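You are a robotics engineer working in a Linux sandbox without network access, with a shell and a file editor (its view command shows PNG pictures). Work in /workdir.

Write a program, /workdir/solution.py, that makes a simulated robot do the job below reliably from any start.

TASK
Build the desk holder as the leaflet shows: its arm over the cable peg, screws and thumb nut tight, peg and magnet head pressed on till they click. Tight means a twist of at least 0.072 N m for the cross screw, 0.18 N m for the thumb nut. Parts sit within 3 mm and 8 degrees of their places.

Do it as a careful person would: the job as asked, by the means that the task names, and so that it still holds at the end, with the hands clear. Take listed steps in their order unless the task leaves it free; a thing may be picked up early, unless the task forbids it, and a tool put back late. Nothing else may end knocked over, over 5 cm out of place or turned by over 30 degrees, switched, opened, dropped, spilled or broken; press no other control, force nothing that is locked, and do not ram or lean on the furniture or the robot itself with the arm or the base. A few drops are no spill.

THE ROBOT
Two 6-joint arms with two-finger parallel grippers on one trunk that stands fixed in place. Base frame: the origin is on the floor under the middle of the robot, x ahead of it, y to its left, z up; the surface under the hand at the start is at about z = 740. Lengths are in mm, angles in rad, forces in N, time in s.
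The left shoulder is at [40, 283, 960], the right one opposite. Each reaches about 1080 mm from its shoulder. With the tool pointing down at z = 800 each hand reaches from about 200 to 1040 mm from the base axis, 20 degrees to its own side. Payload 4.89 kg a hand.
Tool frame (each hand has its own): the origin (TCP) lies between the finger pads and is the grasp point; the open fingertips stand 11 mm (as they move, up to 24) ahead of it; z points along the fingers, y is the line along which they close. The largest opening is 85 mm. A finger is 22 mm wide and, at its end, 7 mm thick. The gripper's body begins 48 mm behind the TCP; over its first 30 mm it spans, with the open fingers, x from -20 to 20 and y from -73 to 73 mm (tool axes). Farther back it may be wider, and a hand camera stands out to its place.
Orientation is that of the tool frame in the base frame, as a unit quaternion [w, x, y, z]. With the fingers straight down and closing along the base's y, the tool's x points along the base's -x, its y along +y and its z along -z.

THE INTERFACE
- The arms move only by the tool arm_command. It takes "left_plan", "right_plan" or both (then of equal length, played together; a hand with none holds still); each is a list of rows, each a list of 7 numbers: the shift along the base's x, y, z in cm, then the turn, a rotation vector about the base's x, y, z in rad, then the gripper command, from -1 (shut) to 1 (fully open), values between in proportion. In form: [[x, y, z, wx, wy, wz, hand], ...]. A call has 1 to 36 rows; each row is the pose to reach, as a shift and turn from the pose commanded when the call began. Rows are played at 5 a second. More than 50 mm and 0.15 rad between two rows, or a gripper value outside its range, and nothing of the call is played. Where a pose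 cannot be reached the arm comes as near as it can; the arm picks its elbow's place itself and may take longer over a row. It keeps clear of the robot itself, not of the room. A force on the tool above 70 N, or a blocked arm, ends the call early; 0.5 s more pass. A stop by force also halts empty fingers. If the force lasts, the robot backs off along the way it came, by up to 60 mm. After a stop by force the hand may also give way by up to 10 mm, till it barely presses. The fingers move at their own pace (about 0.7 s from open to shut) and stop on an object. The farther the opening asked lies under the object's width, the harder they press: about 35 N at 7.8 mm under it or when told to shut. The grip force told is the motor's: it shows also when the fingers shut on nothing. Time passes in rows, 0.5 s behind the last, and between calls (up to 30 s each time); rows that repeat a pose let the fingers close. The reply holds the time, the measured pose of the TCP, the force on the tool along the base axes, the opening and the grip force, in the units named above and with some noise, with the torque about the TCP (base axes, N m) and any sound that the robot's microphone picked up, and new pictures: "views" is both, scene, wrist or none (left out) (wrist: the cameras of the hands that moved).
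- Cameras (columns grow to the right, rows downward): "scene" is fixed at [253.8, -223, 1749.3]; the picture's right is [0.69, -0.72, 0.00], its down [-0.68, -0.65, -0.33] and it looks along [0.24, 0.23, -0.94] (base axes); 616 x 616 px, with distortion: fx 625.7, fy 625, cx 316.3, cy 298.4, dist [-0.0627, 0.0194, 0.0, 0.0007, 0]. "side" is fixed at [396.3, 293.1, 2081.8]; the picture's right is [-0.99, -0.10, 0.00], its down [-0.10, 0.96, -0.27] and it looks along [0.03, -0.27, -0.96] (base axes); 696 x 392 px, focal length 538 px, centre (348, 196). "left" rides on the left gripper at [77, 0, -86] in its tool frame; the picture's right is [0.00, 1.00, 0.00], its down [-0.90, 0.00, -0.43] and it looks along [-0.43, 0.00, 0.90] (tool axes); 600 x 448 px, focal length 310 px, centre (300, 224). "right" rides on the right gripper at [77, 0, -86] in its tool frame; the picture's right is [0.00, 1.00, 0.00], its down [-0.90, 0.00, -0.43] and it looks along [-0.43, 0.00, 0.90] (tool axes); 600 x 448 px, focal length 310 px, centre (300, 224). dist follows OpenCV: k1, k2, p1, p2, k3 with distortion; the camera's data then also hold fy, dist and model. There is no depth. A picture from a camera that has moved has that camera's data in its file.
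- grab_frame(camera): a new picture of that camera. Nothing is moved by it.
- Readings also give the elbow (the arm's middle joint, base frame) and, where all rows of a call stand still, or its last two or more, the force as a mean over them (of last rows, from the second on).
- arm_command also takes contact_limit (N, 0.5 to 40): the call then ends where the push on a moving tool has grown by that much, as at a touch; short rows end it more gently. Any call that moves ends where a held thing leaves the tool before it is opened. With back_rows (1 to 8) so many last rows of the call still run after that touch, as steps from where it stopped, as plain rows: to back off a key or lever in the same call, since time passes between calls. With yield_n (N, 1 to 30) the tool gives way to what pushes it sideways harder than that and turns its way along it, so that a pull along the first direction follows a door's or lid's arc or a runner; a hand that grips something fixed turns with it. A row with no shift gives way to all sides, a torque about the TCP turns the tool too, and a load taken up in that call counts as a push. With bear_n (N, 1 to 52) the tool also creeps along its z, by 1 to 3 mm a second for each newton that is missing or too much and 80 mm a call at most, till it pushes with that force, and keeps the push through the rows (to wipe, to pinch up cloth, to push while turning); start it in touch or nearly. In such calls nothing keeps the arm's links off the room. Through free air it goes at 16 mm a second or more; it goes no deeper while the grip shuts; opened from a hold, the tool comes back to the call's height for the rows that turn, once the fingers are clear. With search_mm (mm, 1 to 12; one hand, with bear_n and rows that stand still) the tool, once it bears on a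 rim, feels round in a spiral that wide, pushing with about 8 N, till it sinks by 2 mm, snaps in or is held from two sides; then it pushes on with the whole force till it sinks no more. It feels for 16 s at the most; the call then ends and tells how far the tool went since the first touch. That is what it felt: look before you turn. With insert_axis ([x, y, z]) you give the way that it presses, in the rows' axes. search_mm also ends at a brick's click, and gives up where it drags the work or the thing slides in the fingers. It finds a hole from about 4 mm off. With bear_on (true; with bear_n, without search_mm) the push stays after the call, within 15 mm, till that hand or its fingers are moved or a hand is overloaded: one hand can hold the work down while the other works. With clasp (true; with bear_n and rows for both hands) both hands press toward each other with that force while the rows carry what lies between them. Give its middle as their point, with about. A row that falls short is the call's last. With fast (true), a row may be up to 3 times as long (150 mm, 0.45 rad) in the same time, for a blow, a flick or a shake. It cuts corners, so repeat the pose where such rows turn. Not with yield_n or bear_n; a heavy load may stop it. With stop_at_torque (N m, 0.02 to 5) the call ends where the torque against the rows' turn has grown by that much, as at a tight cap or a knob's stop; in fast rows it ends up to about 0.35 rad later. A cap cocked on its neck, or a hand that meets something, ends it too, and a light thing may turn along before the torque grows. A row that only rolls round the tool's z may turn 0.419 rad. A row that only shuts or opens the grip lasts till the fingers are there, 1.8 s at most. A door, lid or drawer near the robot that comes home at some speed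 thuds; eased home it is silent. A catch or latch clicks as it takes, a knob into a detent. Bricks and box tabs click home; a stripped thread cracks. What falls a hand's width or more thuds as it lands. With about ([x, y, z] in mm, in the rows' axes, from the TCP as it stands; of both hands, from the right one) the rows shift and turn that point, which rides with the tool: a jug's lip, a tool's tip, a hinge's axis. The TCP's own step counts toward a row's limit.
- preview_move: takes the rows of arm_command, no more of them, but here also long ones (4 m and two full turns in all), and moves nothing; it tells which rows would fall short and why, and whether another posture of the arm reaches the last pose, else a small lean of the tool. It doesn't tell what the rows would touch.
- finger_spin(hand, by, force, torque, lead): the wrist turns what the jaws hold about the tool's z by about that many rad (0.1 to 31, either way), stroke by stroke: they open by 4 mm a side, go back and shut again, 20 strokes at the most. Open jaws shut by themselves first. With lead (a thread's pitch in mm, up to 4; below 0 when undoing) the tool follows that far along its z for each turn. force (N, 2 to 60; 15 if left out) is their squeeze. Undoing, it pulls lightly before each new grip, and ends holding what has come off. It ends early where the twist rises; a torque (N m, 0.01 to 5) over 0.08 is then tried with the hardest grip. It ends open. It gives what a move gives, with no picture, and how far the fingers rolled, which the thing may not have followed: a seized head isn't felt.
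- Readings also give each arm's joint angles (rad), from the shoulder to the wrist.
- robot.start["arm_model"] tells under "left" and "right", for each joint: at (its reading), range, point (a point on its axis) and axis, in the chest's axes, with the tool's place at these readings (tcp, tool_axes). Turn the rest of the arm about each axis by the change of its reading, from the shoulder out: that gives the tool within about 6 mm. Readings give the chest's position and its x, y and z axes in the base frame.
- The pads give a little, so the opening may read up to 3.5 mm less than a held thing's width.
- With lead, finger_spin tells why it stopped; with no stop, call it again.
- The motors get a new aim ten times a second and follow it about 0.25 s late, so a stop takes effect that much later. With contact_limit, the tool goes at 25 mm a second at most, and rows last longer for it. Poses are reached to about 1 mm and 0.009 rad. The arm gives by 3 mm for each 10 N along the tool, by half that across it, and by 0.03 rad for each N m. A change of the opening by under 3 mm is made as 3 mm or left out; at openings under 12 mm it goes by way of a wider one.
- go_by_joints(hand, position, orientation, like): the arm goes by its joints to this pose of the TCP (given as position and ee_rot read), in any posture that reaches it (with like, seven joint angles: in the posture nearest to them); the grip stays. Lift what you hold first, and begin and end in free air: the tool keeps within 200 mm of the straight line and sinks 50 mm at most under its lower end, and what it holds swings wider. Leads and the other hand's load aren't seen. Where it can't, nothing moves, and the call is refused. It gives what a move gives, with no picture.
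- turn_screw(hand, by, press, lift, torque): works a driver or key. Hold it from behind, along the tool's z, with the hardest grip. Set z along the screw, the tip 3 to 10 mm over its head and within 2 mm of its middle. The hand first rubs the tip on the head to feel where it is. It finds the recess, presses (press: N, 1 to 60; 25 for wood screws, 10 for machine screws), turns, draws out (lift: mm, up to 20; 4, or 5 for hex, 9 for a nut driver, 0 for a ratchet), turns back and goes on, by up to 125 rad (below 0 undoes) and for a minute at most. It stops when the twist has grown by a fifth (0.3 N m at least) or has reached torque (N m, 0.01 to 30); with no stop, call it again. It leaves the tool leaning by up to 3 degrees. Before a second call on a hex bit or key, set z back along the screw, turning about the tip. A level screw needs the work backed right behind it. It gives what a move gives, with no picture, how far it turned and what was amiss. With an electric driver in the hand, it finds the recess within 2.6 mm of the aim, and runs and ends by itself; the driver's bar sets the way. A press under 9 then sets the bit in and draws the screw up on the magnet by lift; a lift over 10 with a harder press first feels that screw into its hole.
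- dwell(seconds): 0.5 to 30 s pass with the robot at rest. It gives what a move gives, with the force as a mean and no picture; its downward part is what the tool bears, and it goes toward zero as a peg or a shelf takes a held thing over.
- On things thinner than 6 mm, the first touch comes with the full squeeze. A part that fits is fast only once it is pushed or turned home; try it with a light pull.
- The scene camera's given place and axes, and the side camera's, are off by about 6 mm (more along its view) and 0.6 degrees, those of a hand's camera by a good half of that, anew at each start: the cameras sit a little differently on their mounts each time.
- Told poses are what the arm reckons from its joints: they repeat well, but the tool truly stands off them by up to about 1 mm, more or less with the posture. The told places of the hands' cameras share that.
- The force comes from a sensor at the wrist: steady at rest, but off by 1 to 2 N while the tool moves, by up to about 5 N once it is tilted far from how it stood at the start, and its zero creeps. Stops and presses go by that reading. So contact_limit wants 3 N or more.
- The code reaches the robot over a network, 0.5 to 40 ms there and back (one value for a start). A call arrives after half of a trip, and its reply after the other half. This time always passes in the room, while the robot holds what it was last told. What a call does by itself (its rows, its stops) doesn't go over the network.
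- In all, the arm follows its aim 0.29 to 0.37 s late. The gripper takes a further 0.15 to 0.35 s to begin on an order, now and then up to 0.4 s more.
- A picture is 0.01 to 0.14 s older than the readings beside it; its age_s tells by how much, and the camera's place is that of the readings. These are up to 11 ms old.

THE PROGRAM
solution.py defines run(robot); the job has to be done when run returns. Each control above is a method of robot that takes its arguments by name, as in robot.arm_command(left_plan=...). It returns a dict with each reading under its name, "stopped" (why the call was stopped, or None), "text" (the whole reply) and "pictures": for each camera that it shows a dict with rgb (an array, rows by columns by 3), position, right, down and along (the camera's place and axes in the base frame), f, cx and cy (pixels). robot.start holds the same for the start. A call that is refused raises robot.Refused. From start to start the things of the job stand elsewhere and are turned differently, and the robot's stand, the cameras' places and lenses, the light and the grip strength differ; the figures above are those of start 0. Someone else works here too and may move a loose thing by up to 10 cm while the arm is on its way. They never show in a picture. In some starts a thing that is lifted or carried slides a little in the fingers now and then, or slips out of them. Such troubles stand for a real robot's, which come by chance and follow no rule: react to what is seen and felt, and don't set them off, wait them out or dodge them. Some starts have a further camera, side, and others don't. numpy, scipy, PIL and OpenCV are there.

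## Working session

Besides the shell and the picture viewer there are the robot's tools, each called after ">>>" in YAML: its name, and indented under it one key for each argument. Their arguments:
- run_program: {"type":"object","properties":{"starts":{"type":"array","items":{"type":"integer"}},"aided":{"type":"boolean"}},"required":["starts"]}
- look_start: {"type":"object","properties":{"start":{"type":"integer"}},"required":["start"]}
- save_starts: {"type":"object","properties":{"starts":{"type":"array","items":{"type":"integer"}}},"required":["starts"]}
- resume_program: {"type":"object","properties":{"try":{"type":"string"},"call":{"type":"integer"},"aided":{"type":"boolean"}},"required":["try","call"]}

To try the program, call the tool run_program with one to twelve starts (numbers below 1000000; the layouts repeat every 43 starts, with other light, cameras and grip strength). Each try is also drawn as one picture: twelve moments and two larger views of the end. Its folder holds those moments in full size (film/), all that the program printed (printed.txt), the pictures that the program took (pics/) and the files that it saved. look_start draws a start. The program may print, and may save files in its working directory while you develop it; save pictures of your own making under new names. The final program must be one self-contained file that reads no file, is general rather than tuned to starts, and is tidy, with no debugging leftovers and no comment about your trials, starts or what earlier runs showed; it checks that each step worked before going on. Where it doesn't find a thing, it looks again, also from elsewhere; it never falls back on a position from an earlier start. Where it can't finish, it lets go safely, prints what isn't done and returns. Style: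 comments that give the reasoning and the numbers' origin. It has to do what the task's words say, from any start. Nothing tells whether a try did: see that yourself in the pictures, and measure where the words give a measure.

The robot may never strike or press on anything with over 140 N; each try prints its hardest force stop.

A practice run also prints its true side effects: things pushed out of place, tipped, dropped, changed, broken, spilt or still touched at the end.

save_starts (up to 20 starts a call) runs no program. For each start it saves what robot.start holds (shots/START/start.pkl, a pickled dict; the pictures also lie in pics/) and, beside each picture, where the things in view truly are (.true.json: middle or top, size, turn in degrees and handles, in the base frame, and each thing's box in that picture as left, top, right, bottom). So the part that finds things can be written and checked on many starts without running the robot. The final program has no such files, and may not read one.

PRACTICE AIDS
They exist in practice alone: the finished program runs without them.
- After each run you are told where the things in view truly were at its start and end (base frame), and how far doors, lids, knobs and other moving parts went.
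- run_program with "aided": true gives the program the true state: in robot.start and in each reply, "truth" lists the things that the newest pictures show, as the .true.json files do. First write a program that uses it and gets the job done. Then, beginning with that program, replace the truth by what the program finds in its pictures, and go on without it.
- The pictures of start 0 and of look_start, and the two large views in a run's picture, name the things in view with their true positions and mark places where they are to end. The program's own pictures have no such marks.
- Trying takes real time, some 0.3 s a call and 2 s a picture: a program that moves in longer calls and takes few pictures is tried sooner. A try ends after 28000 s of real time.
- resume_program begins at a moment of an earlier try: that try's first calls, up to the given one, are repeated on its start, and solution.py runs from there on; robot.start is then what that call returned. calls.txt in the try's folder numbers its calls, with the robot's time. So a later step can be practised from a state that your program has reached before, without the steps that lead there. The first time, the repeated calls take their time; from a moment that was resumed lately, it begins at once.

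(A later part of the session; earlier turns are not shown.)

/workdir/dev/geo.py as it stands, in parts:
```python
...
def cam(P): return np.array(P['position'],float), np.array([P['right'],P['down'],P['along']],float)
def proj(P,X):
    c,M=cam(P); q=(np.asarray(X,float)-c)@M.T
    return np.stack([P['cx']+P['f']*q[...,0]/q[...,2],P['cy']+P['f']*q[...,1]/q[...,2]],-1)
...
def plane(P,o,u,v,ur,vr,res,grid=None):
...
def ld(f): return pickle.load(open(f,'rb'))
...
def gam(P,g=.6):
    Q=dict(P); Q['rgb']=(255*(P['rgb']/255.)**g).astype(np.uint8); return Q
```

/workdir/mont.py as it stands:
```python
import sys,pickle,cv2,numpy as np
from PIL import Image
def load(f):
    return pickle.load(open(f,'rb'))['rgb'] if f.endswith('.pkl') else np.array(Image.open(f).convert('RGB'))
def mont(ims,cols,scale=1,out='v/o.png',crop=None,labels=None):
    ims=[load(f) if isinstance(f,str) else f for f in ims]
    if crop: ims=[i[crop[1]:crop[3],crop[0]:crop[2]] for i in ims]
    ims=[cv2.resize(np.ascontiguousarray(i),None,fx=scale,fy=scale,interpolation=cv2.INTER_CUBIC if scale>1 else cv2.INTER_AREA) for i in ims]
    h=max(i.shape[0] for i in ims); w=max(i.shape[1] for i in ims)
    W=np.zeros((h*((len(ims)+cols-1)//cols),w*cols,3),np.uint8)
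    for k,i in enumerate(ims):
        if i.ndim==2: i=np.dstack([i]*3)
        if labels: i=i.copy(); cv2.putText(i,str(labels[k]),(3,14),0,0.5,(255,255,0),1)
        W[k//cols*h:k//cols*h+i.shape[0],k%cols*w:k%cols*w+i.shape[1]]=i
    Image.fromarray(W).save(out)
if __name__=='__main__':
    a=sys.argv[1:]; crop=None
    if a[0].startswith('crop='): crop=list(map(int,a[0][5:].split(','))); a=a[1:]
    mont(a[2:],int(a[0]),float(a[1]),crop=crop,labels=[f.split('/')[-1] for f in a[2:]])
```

View /workdir/v/o.png

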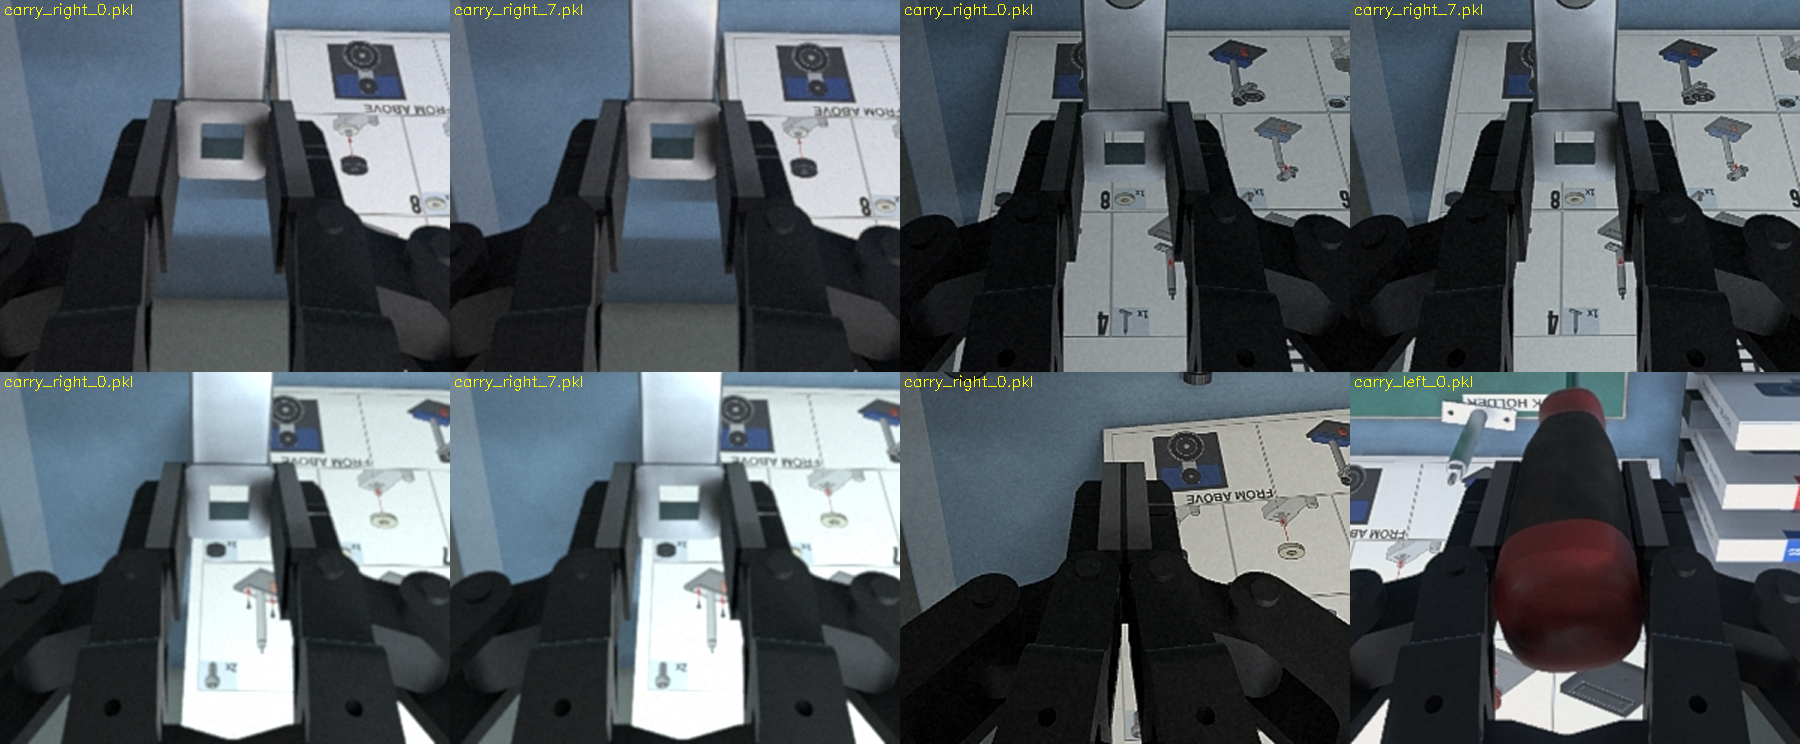

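```bash
cd /workdir
mkdir -p src && cat > src/a_geometry.py <<'EOF'
"""Builds the desk holder with the two arms, guided by the hand cameras and by touch.

Lengths are in mm.  Unless said otherwise, poses (4 x 4 matrices) are in the pallet's frame: origin in the
middle of the mat, x away from the robot, y to its left, z up.  The sizes of the parts, the pallet and the
gripper are those of the task's text or were measured in hand-camera pictures.
"""
import copy
import itertools
from dataclasses import dataclass

import cv2
import numpy as np
from scipy.optimize import least_squares
from scipy.spatial.transform import Rotation

X, Y, Z = np.eye(3)
inv = np.linalg.inv
norm = np.linalg.norm


class GiveUp(Exception):
    """The job cannot be finished."""


class Retry(Exception):
    """This attempt at a step failed; the step starts over with a new look."""


# ---------------------------------------------------------------- geometry

def shift(x, y=None, z=None):
    """The pose of a shift by a vector or by three numbers."""
    pose = np.eye(4)
    pose[:3, 3] = x if y is None else (x, y, z)
    return pose


def screw_motion(six):
    """The pose of a shift (first three numbers) and a rotation vector (last three)."""
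    pose = shift(six[:3])
    pose[:3, :3] = cv2.Rodrigues(np.array(six[3:], float))[0]
    return pose


def turn(axis, degrees):
    return screw_motion(np.r_[0, 0, 0, np.radians(degrees) * np.asarray(axis)])


def turned_about(point, six):
    """Like screw_motion, with the rotation about the given point."""
    return shift(point) @ screw_motion(six) @ shift(-point)


def rotation_vector(pose):
    return Rotation.from_matrix(pose[:3, :3]).as_rotvec()


def apply(pose, points):
    return np.asarray(points, float) @ pose[:3, :3].T + pose[:3, 3]


def unit(vectors):
    return vectors / np.maximum(norm(vectors, axis=-1, keepdims=True), 1e-9)


def degrees_between(a, b):
    return np.degrees(np.arccos(np.clip(a @ b, -1, 1)))


def wrap(angle):
    return (angle + np.pi) % (2 * np.pi) - np.pi


def grid(xs, ys, zs):
    return np.stack(np.meshgrid(xs, ys, zs, indexing="ij"), -1).reshape(-1, 3).astype(float)


def circle(radius, z, x=0.0, y=0.0):
    """Edge samples of a level circle.  An edge sample is a point and the piece of edge that it stands for."""
    count = int(np.clip(3 * radius, 12, 48))
    angles = np.arange(count) * 2 * np.pi / count
    out = np.c_[np.cos(angles), np.sin(angles), np.zeros(count)]
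    return np.c_[radius * out + (x, y, z), np.cross(Z, out) * 2 * np.pi * radius / count]


def line(a, b):
    count = int(np.clip(norm(b - a) / 2.5, 2, 14))
    step = (b - a) / count
    return np.c_[a + np.outer(np.arange(count) + 0.5, step), np.tile(step, (count, 1))]


def rectangle(half_x, half_y, z, x=0.0):
    corners = np.array([(x + half_x * a, half_y * b, z) for a, b in ((1, 1), (-1, 1), (-1, -1), (1, -1))])
    return np.vstack([line(corners[i - 1], corners[i]) for i in range(4)])


class Solid:
    """A box, or a cylinder along its own z."""

    def __init__(self, is_round, middle, half):
        self.is_round, self.pose, self.half = is_round, shift(middle), np.array(half, float)
        a, b, c = self.half
        if is_round:
            self.rims = np.vstack([circle(a, -c), circle(a, c)])
        else:
            posts = [line(corner - c * Z, corner + c * Z) for corner in grid((-a, a), (-b, b), [0])]
            self.rims = np.vstack([rectangle(a, b, -c), rectangle(a, b, c)] + posts)

    def at(self, pose):
        moved = copy.copy(self)
        moved.pose = pose @ self.pose
        return moved

    def local(self, points):
        return (points - self.pose[:3, 3]) @ self.pose[:3, :3]

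    def distance(self, points):
        """Signed distance of the points from the surface."""
        q = self.local(points)
        if self.is_round:
            beyond = np.c_[np.hypot(q[:, 0], q[:, 1]), np.abs(q[:, 2])] - self.half[1:]
        else:
            beyond = np.abs(q) - self.half
        return norm(np.maximum(beyond, 0), axis=1) + np.minimum(beyond.max(1), 0)

    def entry(self, starts, ends, grow=0.0):
        """The share of the way from starts to ends at which each line enters the solid; inf if it misses."""
        start = self.local(np.atleast_2d(starts))
        way = self.local(ends) - start + 1e-9
        half = self.half + grow
        low, high = (-half - start) / way, (half - start) / way
        first, last = np.minimum(low, high).max(1), np.maximum(low, high).min(1)
        if self.is_round:
            a = (way[:, :2] ** 2).sum(1)
            b = (way[:, :2] * start[:, :2]).sum(1) / a
            square = b * b - ((start[:, :2] ** 2).sum(1) - half[0] ** 2) / a
            root = np.sqrt(np.maximum(square, 0))
            first, last = np.maximum(first, -b - root), np.minimum(last, -b + root)
        return np.where((first < last) & (last > 0), first, np.inf)

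    def edges(self, eye):
        """Edge samples, with a cylinder's two outlines as seen from the eye."""
        samples = [self.rims]
        radius, _, height = self.half
        x, y, _ = self.local(eye)
        if self.is_round and np.hypot(x, y) > radius:
            for side in (-1, 1):
                angle = np.arctan2(y, x) + side * np.arccos(radius / np.hypot(x, y))
                point = radius * np.array([np.cos(angle), np.sin(angle), 0])
                samples.append(line(point - height * Z, point + height * Z))
        samples = np.vstack(samples)
        return np.c_[apply(self.pose, samples[:, :3]), samples[:, 3:] @ self.pose[:3, :3].T]

    def skin(self, spacing):
        """Points all over the surface."""
        cube = grid(*[np.linspace(-1, 1, int(2 * h / spacing) + 2) for h in self.half])
        cube = cube[np.abs(cube).max(1) == 1]
        if self.is_round:
            cube[:, :2] = unit(cube[:, :2]) * np.abs(cube[:, :2]).max(1, keepdims=True)
        return apply(self.pose, cube * self.half)


def box(xs, ys, zs):
    ends = np.array([xs, ys, zs], float)
    return Solid(False, ends.mean(1), np.abs(ends[:, 1] - ends[:, 0]) / 2)


def rod(radius, z0, z1, x=0.0, y=0.0):
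    return Solid(True, (x, y, (z0 + z1) / 2), (radius, radius, (z1 - z0) / 2))


def distances(solids, points, far=30.0):
    """Each point's distance from the nearest solid, counted up to far."""
    middle = points.mean(0, keepdims=True)
    reach = norm(points - middle, axis=1).max() + far
    nearest = np.full(len(points), far)
    for solid in solids:
        if solid.distance(middle)[0] < reach:
            nearest = np.minimum(nearest, solid.distance(points))
    return nearest


def hidden(solids, points, eye, grow=0.0):
    """Which points lie behind a solid as seen from the eye."""
    behind = np.zeros(len(points), bool)
    for solid in solids:
        behind |= solid.entry(eye, points, grow) < 1
    return behind


EOF
cat > /tmp/a.py <<'EOF'
import sys; sys.path[:0]=['dev','.']
from geo import *; from mont import *
import glob
for s in (4,7,10):
    P=ld(f'runs/013_start{s}/over.pkl'); c,M=cam(P); print((P['tR'].T@(c-P['tp'])).round(2), (M@P['tR']).round(4)[2],P['f'],P['cx'],P['cy'],[k for k in P])
ims=[]
for s in (7,22):
    P=gam(ld(f'runs/013_start{s}/over.pkl'),.8); O=ld(f'runs/013_start{s}/O.pk')
    ims.append(plane(P,O-[0,0,12],[0,1,0],[1,0,0],(-440,460),(-260,300),1,grid=40))
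mont(ims,2)
print(sorted(f.split('/')[-1][:-4] for f in glob.glob('runs/00[345]*/*.pkl')+glob.glob('runs/011*/*.pkl')))
EOF
python3 /tmp/a.py
```

```text
[ 76.16  -0.78 -85.96] [-4.302e-01 -8.000e-04  9.028e-01] 309.6 300.0 224.0 ['position', 'right', 'down', 'along', 'f', 'cx', 'cy', 'age_s', 'rgb', 'tp', 'tR', 'width', 'truth']
[ 76.13  -1.27 -85.87] [-4.296e-01  3.000e-04  9.030e-01] 309.6 300.0 224.0 ['position', 'right', 'down', 'along', 'f', 'cx', 'cy', 'age_s', 'rgb', 'tp', 'tR', 'width', 'truth']
[ 75.91  -1.19 -85.94] [-4.324e-01  7.000e-04  9.016e-01] 309.6 300.0 224.0 ['position', 'right', 'down', 'along', 'f', 'cx', 'cy', 'age_s', 'rgb', 'tp', 'tR', 'width', 'truth']
['arm', 'arm_done', 'arm_down', 'arm_held', 'arm_over', 'arm_pre', 'base', 'cal_left_00', 'cal_left_01', 'cal_left_02', 'cal_left_03', 'cal_left_04', 'cal_left_05', 'cal_left_06', 'cal_left_07', 'cal_left_08', 'cal_left_09', 'cal_left_10', 'cal_left_11', 'cal_left_12', 'cal_left_13', 'cal_right_00', 'cal_right_01', 'cal_right_02', 'cal_right_03', 'cal_right_04', 'cal_right_05', 'cal_right_06', 'cal_right_07', 'cal_right_08', 'cal_right_09', 'cal_right_10', 'cal_right_11', 'cal_right_12', 'cal_right_13', 'col_done', 'col_over', 'column_grip', 'column_held', 'column_own', 'column_pre', 'column_pre', 'column_side0', 'column_side1', 'column_under', 'cover_done', 'cover_down', 'cover_grip', 'cover_held', 'cover_over', 'cover_own', 'cover_pre', 'cover_pre', 'cover_shaft', 'cover_side0', 'cover_under', 'driver_after', 'driver_grip', 'driver_held', 'driver_over', 'driver_own', 'driver_pre', 'driver_pre', 'driver_side0', 'driver_side1', 'driver_up', 'head', 'head_done', 'head_grip', 'head_held', 'head_over', 'head_own', 'head_pre', 'head_pre', 'head_side0', 'head_under', 'leaf', 'leaf0', 'leaf1', 'leaf2',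 'leaf3', 'leaf4', 'leaf5', 'nut', 'nut_done', 'nut_grip', 'nut_held', 'nut_over', 'nut_own', 'nut_pre', 'nut_pre', 'nut_side0', 'nut_under', 'peg', 'peg_done', 'peg_grip', 'peg_held', 'peg_over', 'peg_own', 'peg_pre', 'peg_pre', 'peg_side0', 'peg_under', 'screw', 'screw0_done', 'screw0_held', 'screw0_in', 'screw0_over', 'screw0_pre', 'screw1_done', 'screw1_held', 'screw1_in', 'screw1_over', 'screw1_pre', 'washer', 'washer_done', 'washer_held', 'washer_over', 'washer_pre']
```

View /workdir/v/o.png

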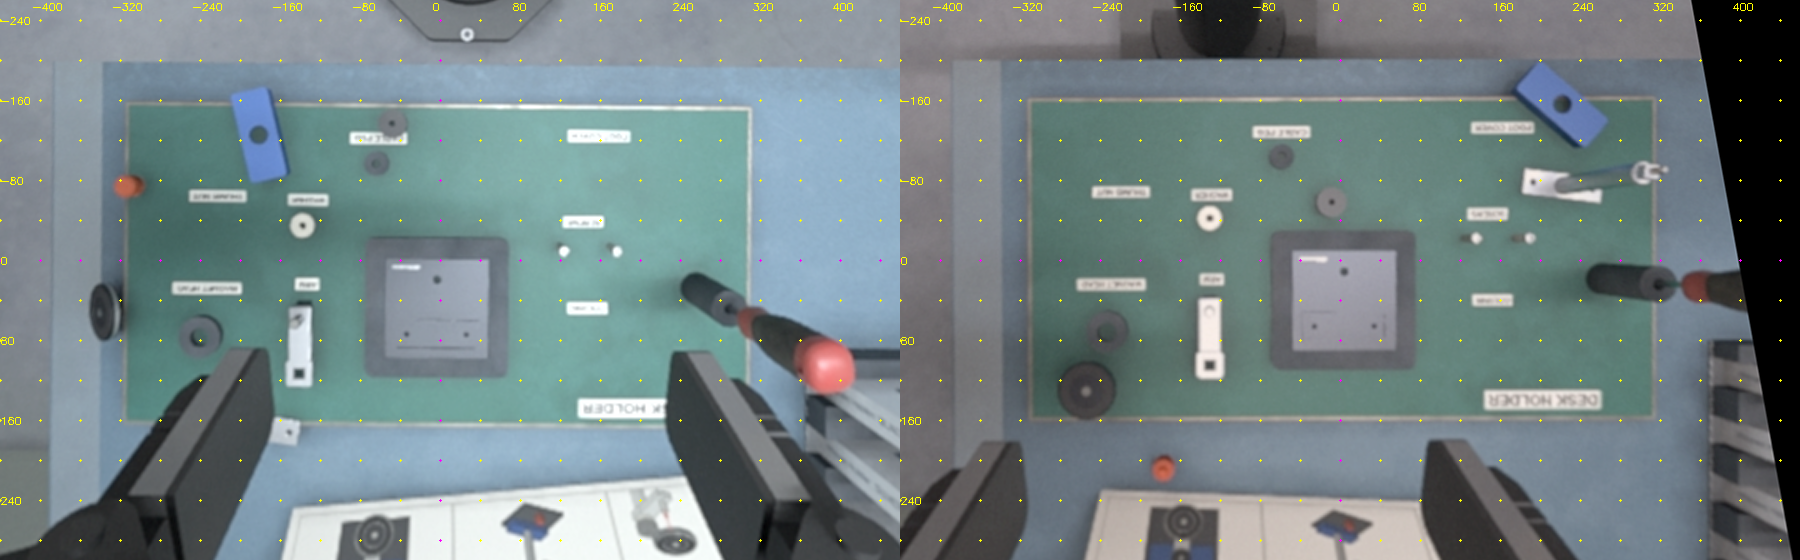

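```bash
cd /workdir && cat > /tmp/a.py <<'EOF'
import sys; sys.path[:0]=['dev','.']
from geo import *; from mont import *
import glob
np.set_printoptions(suppress=True,precision=2,linewidth=200)
for s in (4,7,22):
  for n in ['over','shelf0']+[f'cal_{h}_{k}' for h in ('right','left') for k in range(4)]+['carry_left_0','carry_left_3']:
    P=ld(f'runs/013_start{s}/{n}.pkl'); c,M=cam(P); e=P['tR'].T@(c-P['tp']); print(s,n,e,P['tR']@(e-[77,0,-86]))
  d=ld(f'shots/{s}/start.pkl')
  for h in('left','right'): print(np.array(d['pictures'][h]['position'])-d[h+'_position'])
EOF
python3 /tmp/a.py
```

```text
4 over [ 76.16  -0.78 -85.96] [ 0.8  -0.78 -0.26]
4 shelf0 [ 76.02  -0.94 -85.79] [-0.22 -0.93  0.98]
4 cal_right_0 [ 76.17  -0.81 -86.08] [ 0.78 -0.81 -0.28]
4 cal_right_1 [ 75.88  -0.91 -85.91] [ 0.9   1.12 -0.09]
4 cal_right_2 [ 76.   -0.7 -85.9] [ 1.  -0.7 -0.1]
4 cal_right_3 [ 76.3   -1.13 -85.7 ] [-1.13 -0.7  -0.3 ]
4 cal_left_0 [ 76.9    1.99 -87.96] [0.92 1.99 1.74]
4 cal_left_1 [ 77.1    1.74 -87.5 ] [1.73 0.1  1.5 ]
4 cal_left_2 [ 76.83   1.52 -87.45] [0.17 1.52 1.45]
4 cal_left_3 [ 76.77   1.99 -87.6 ] [-1.98  0.22  1.61]
4 carry_left_0 [ 77.25   1.95 -87.69] [-0.24  1.95  1.69]
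4 carry_left_3 [ 76.97   1.65 -87.55] [0.03 1.65 1.55]
[-76.8   1.9  87.5]
[-75.7  -0.6  85.7]
7 over [ 76.13  -1.27 -85.87] [ 0.8  -1.27 -0.36]
7 shelf0 [ 75.83  -0.87 -85.7 ] [-0.22 -0.87  1.18]
7 cal_right_0 [ 76.04  -0.8  -85.51] [ 0.67 -0.8  -0.84]
7 cal_right_1 [ 75.94  -0.7  -86.09] [0.7  1.06 0.08]
7 cal_right_2 [ 75.85  -0.64 -85.79] [ 1.16 -0.64 -0.21]
7 cal_right_3 [ 76.18  -0.52 -86.01] [-0.52 -0.82  0.01]
7 cal_left_0 [ 76.8    1.79 -87.94] [1.01 1.79 1.68]
7 cal_left_1 [ 76.54   1.54 -87.63] [ 1.54 -0.46  1.63]
7 cal_left_2 [ 76.6    1.52 -87.8 ] [0.4  1.53 1.8 ]
7 cal_left_3 [ 76.9   1.6 -87.9] [-1.6  0.1  1.9]
7 carry_left_0 [ 76.87   1.58 -87.65] [0.13 1.58 1.65]
7 carry_left_3 [ 76.7    1.48 -87.5 ] [0.3  1.48 1.5 ]
[-76.8   1.4  87.8]
[-76.1  -1.1  86. ]
22 over [ 75.81  -1.27 -85.97] [ 1.14 -1.27 -0.33]
22 shelf0 [ 76.31  -0.83 -86.05] [-0.33 -0.83  0.61]
22 cal_right_0 [ 76.09  -0.68 -85.42] [ 0.56 -0.68 -0.92]
22 cal_right_1 [ 76.05  -0.71 -85.93] [ 0.71  0.95 -0.09]
22 cal_right_2 [ 76.16  -1.   -86.04] [ 0.84 -0.99  0.03]
22 cal_right_3 [ 76.15  -0.75 -86.02] [-0.75 -0.85  0.01]
22 cal_left_0 [ 76.78   1.81 -87.47] [0.82 1.81 1.24]
22 cal_left_1 [ 77.06   1.48 -87.82] [1.48 0.06 1.82]
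22 cal_left_2 [ 76.58   2.02 -87.86] [0.41 2.02 1.86]
22 cal_left_3 [ 76.8    1.71 -87.7 ] [-1.71  0.2   1.7 ]
22 carry_left_0 [ 76.7    1.7  -87.41] [0.3 1.7 1.4]
22 carry_left_3 [ 76.53   1.57 -87.66] [0.47 1.57 1.65]
[-76.8   1.7  87.6]
[-75.9  -1.1  85.9]
```

```bash
cd /workdir && cat > /tmp/a.py <<'EOF'
import sys; sys.path[:0]=['dev','.']
from geo import *; from mont import *
import glob
np.set_printoptions(suppress=True,precision=2,linewidth=250)
for s in (4,7,10,18,22,25,35):
  O=ld(f'runs/013_start{s}/O.pk')
  for h in ('right','left'):
    D={}
    for k in range(4):
      P=ld(f'runs/013_start{s}/cal_{h}_{k}.pkl'); im=cv2.GaussianBlur(P['rgb'].astype(np.float32),(0,0),1.2)
      pts={'mat':[O+[x,y,0] for x in(-90,-20,50,120) for y in(-280,-170,-90,90,200)],'tab':[O+[-180,y,-12] for y in range(-300,300,50)],'nest':[O+[40,60,9],O+[40,-60,9],O+[-18,0,9]]}
      for t in P['truth']:
        n=t['name'].split()[-1]; c=np.array(t['centre']); a=np.radians(t['yaw']); d=np.array([np.cos(a),np.sin(a),0])
        if n in('nut','head','cover','peg','arm','column'): pts[n]=[c+sg*d*dict(nut=7,head=14,cover=27,peg=0,arm=0,column=20)[n]+[0,0,dict(column=-58,arm=-3).get(n,6)] for sg in(-1,1)]
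      for n,p in pts.items():
        for u,v in proj(P,np.array(p)):
          if 0<u<599 and 0<v<280: D.setdefault(n,[]).append(im[int(v),int(u)])
    print(s,h[0],' '.join('%s(%d %d %d)'%(n[:4],np.median(np.array(D[n])[:,1]),*(100*np.median(np.log((np.array(D[n])[:,[0,2]]+4)/(np.array(D[n])[:,[1]]+4)),0))) for n in ['mat','tab','nest','nut','head','cover','peg','arm','column'] if n in D))
EOF
python3 /tmp/a.py; python3 mont.py 4 0.75 runs/013_start4/cal_right_?.pkl runs/013_start35/cal_left_?.pkl runs/013_start25/cal_right_?.pkl
```

```text
4 r mat(80 -44 -1) tab(86 -23 17) nest(58 -13 12) nut(62 -10 8) head(33 -8 12) cove(88 -34 48) peg(53 72 -30) arm(119 -7 6) colu(133 -7 6)
4 l mat(105 -38 -5) tab(117 -19 12) nest(76 -8 6) nut(83 -3 3) cove(124 -31 45) peg(67 74 -35) arm(162 -3 2) colu(236 -3 2)
7 r mat(141 -41 -4) tab(147 -20 13) nest(110 -10 9) nut(104 -5 5) head(97 -11 7) cove(150 -26 40) peg(90 71 -29) arm(192 -5 3) colu(156 -5 3)
7 l mat(100 -35 -3) tab(113 -15 14) nest(73 -4 8) nut(69 0 7) head(106 -5 6) cove(109 -30 49) arm(157 0 4) colu(109 -2 4)Traceback (most recent call last):
  File "/tmp/a.py", line 13, in <module>
    n=t['name'].split()[-1]; c=np.array(t['centre']); a=np.radians(t['yaw']); d=np.array([np.cos(a),np.sin(a),0])
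                                                                   ~^^^^^^^
KeyError: 'yaw'
```

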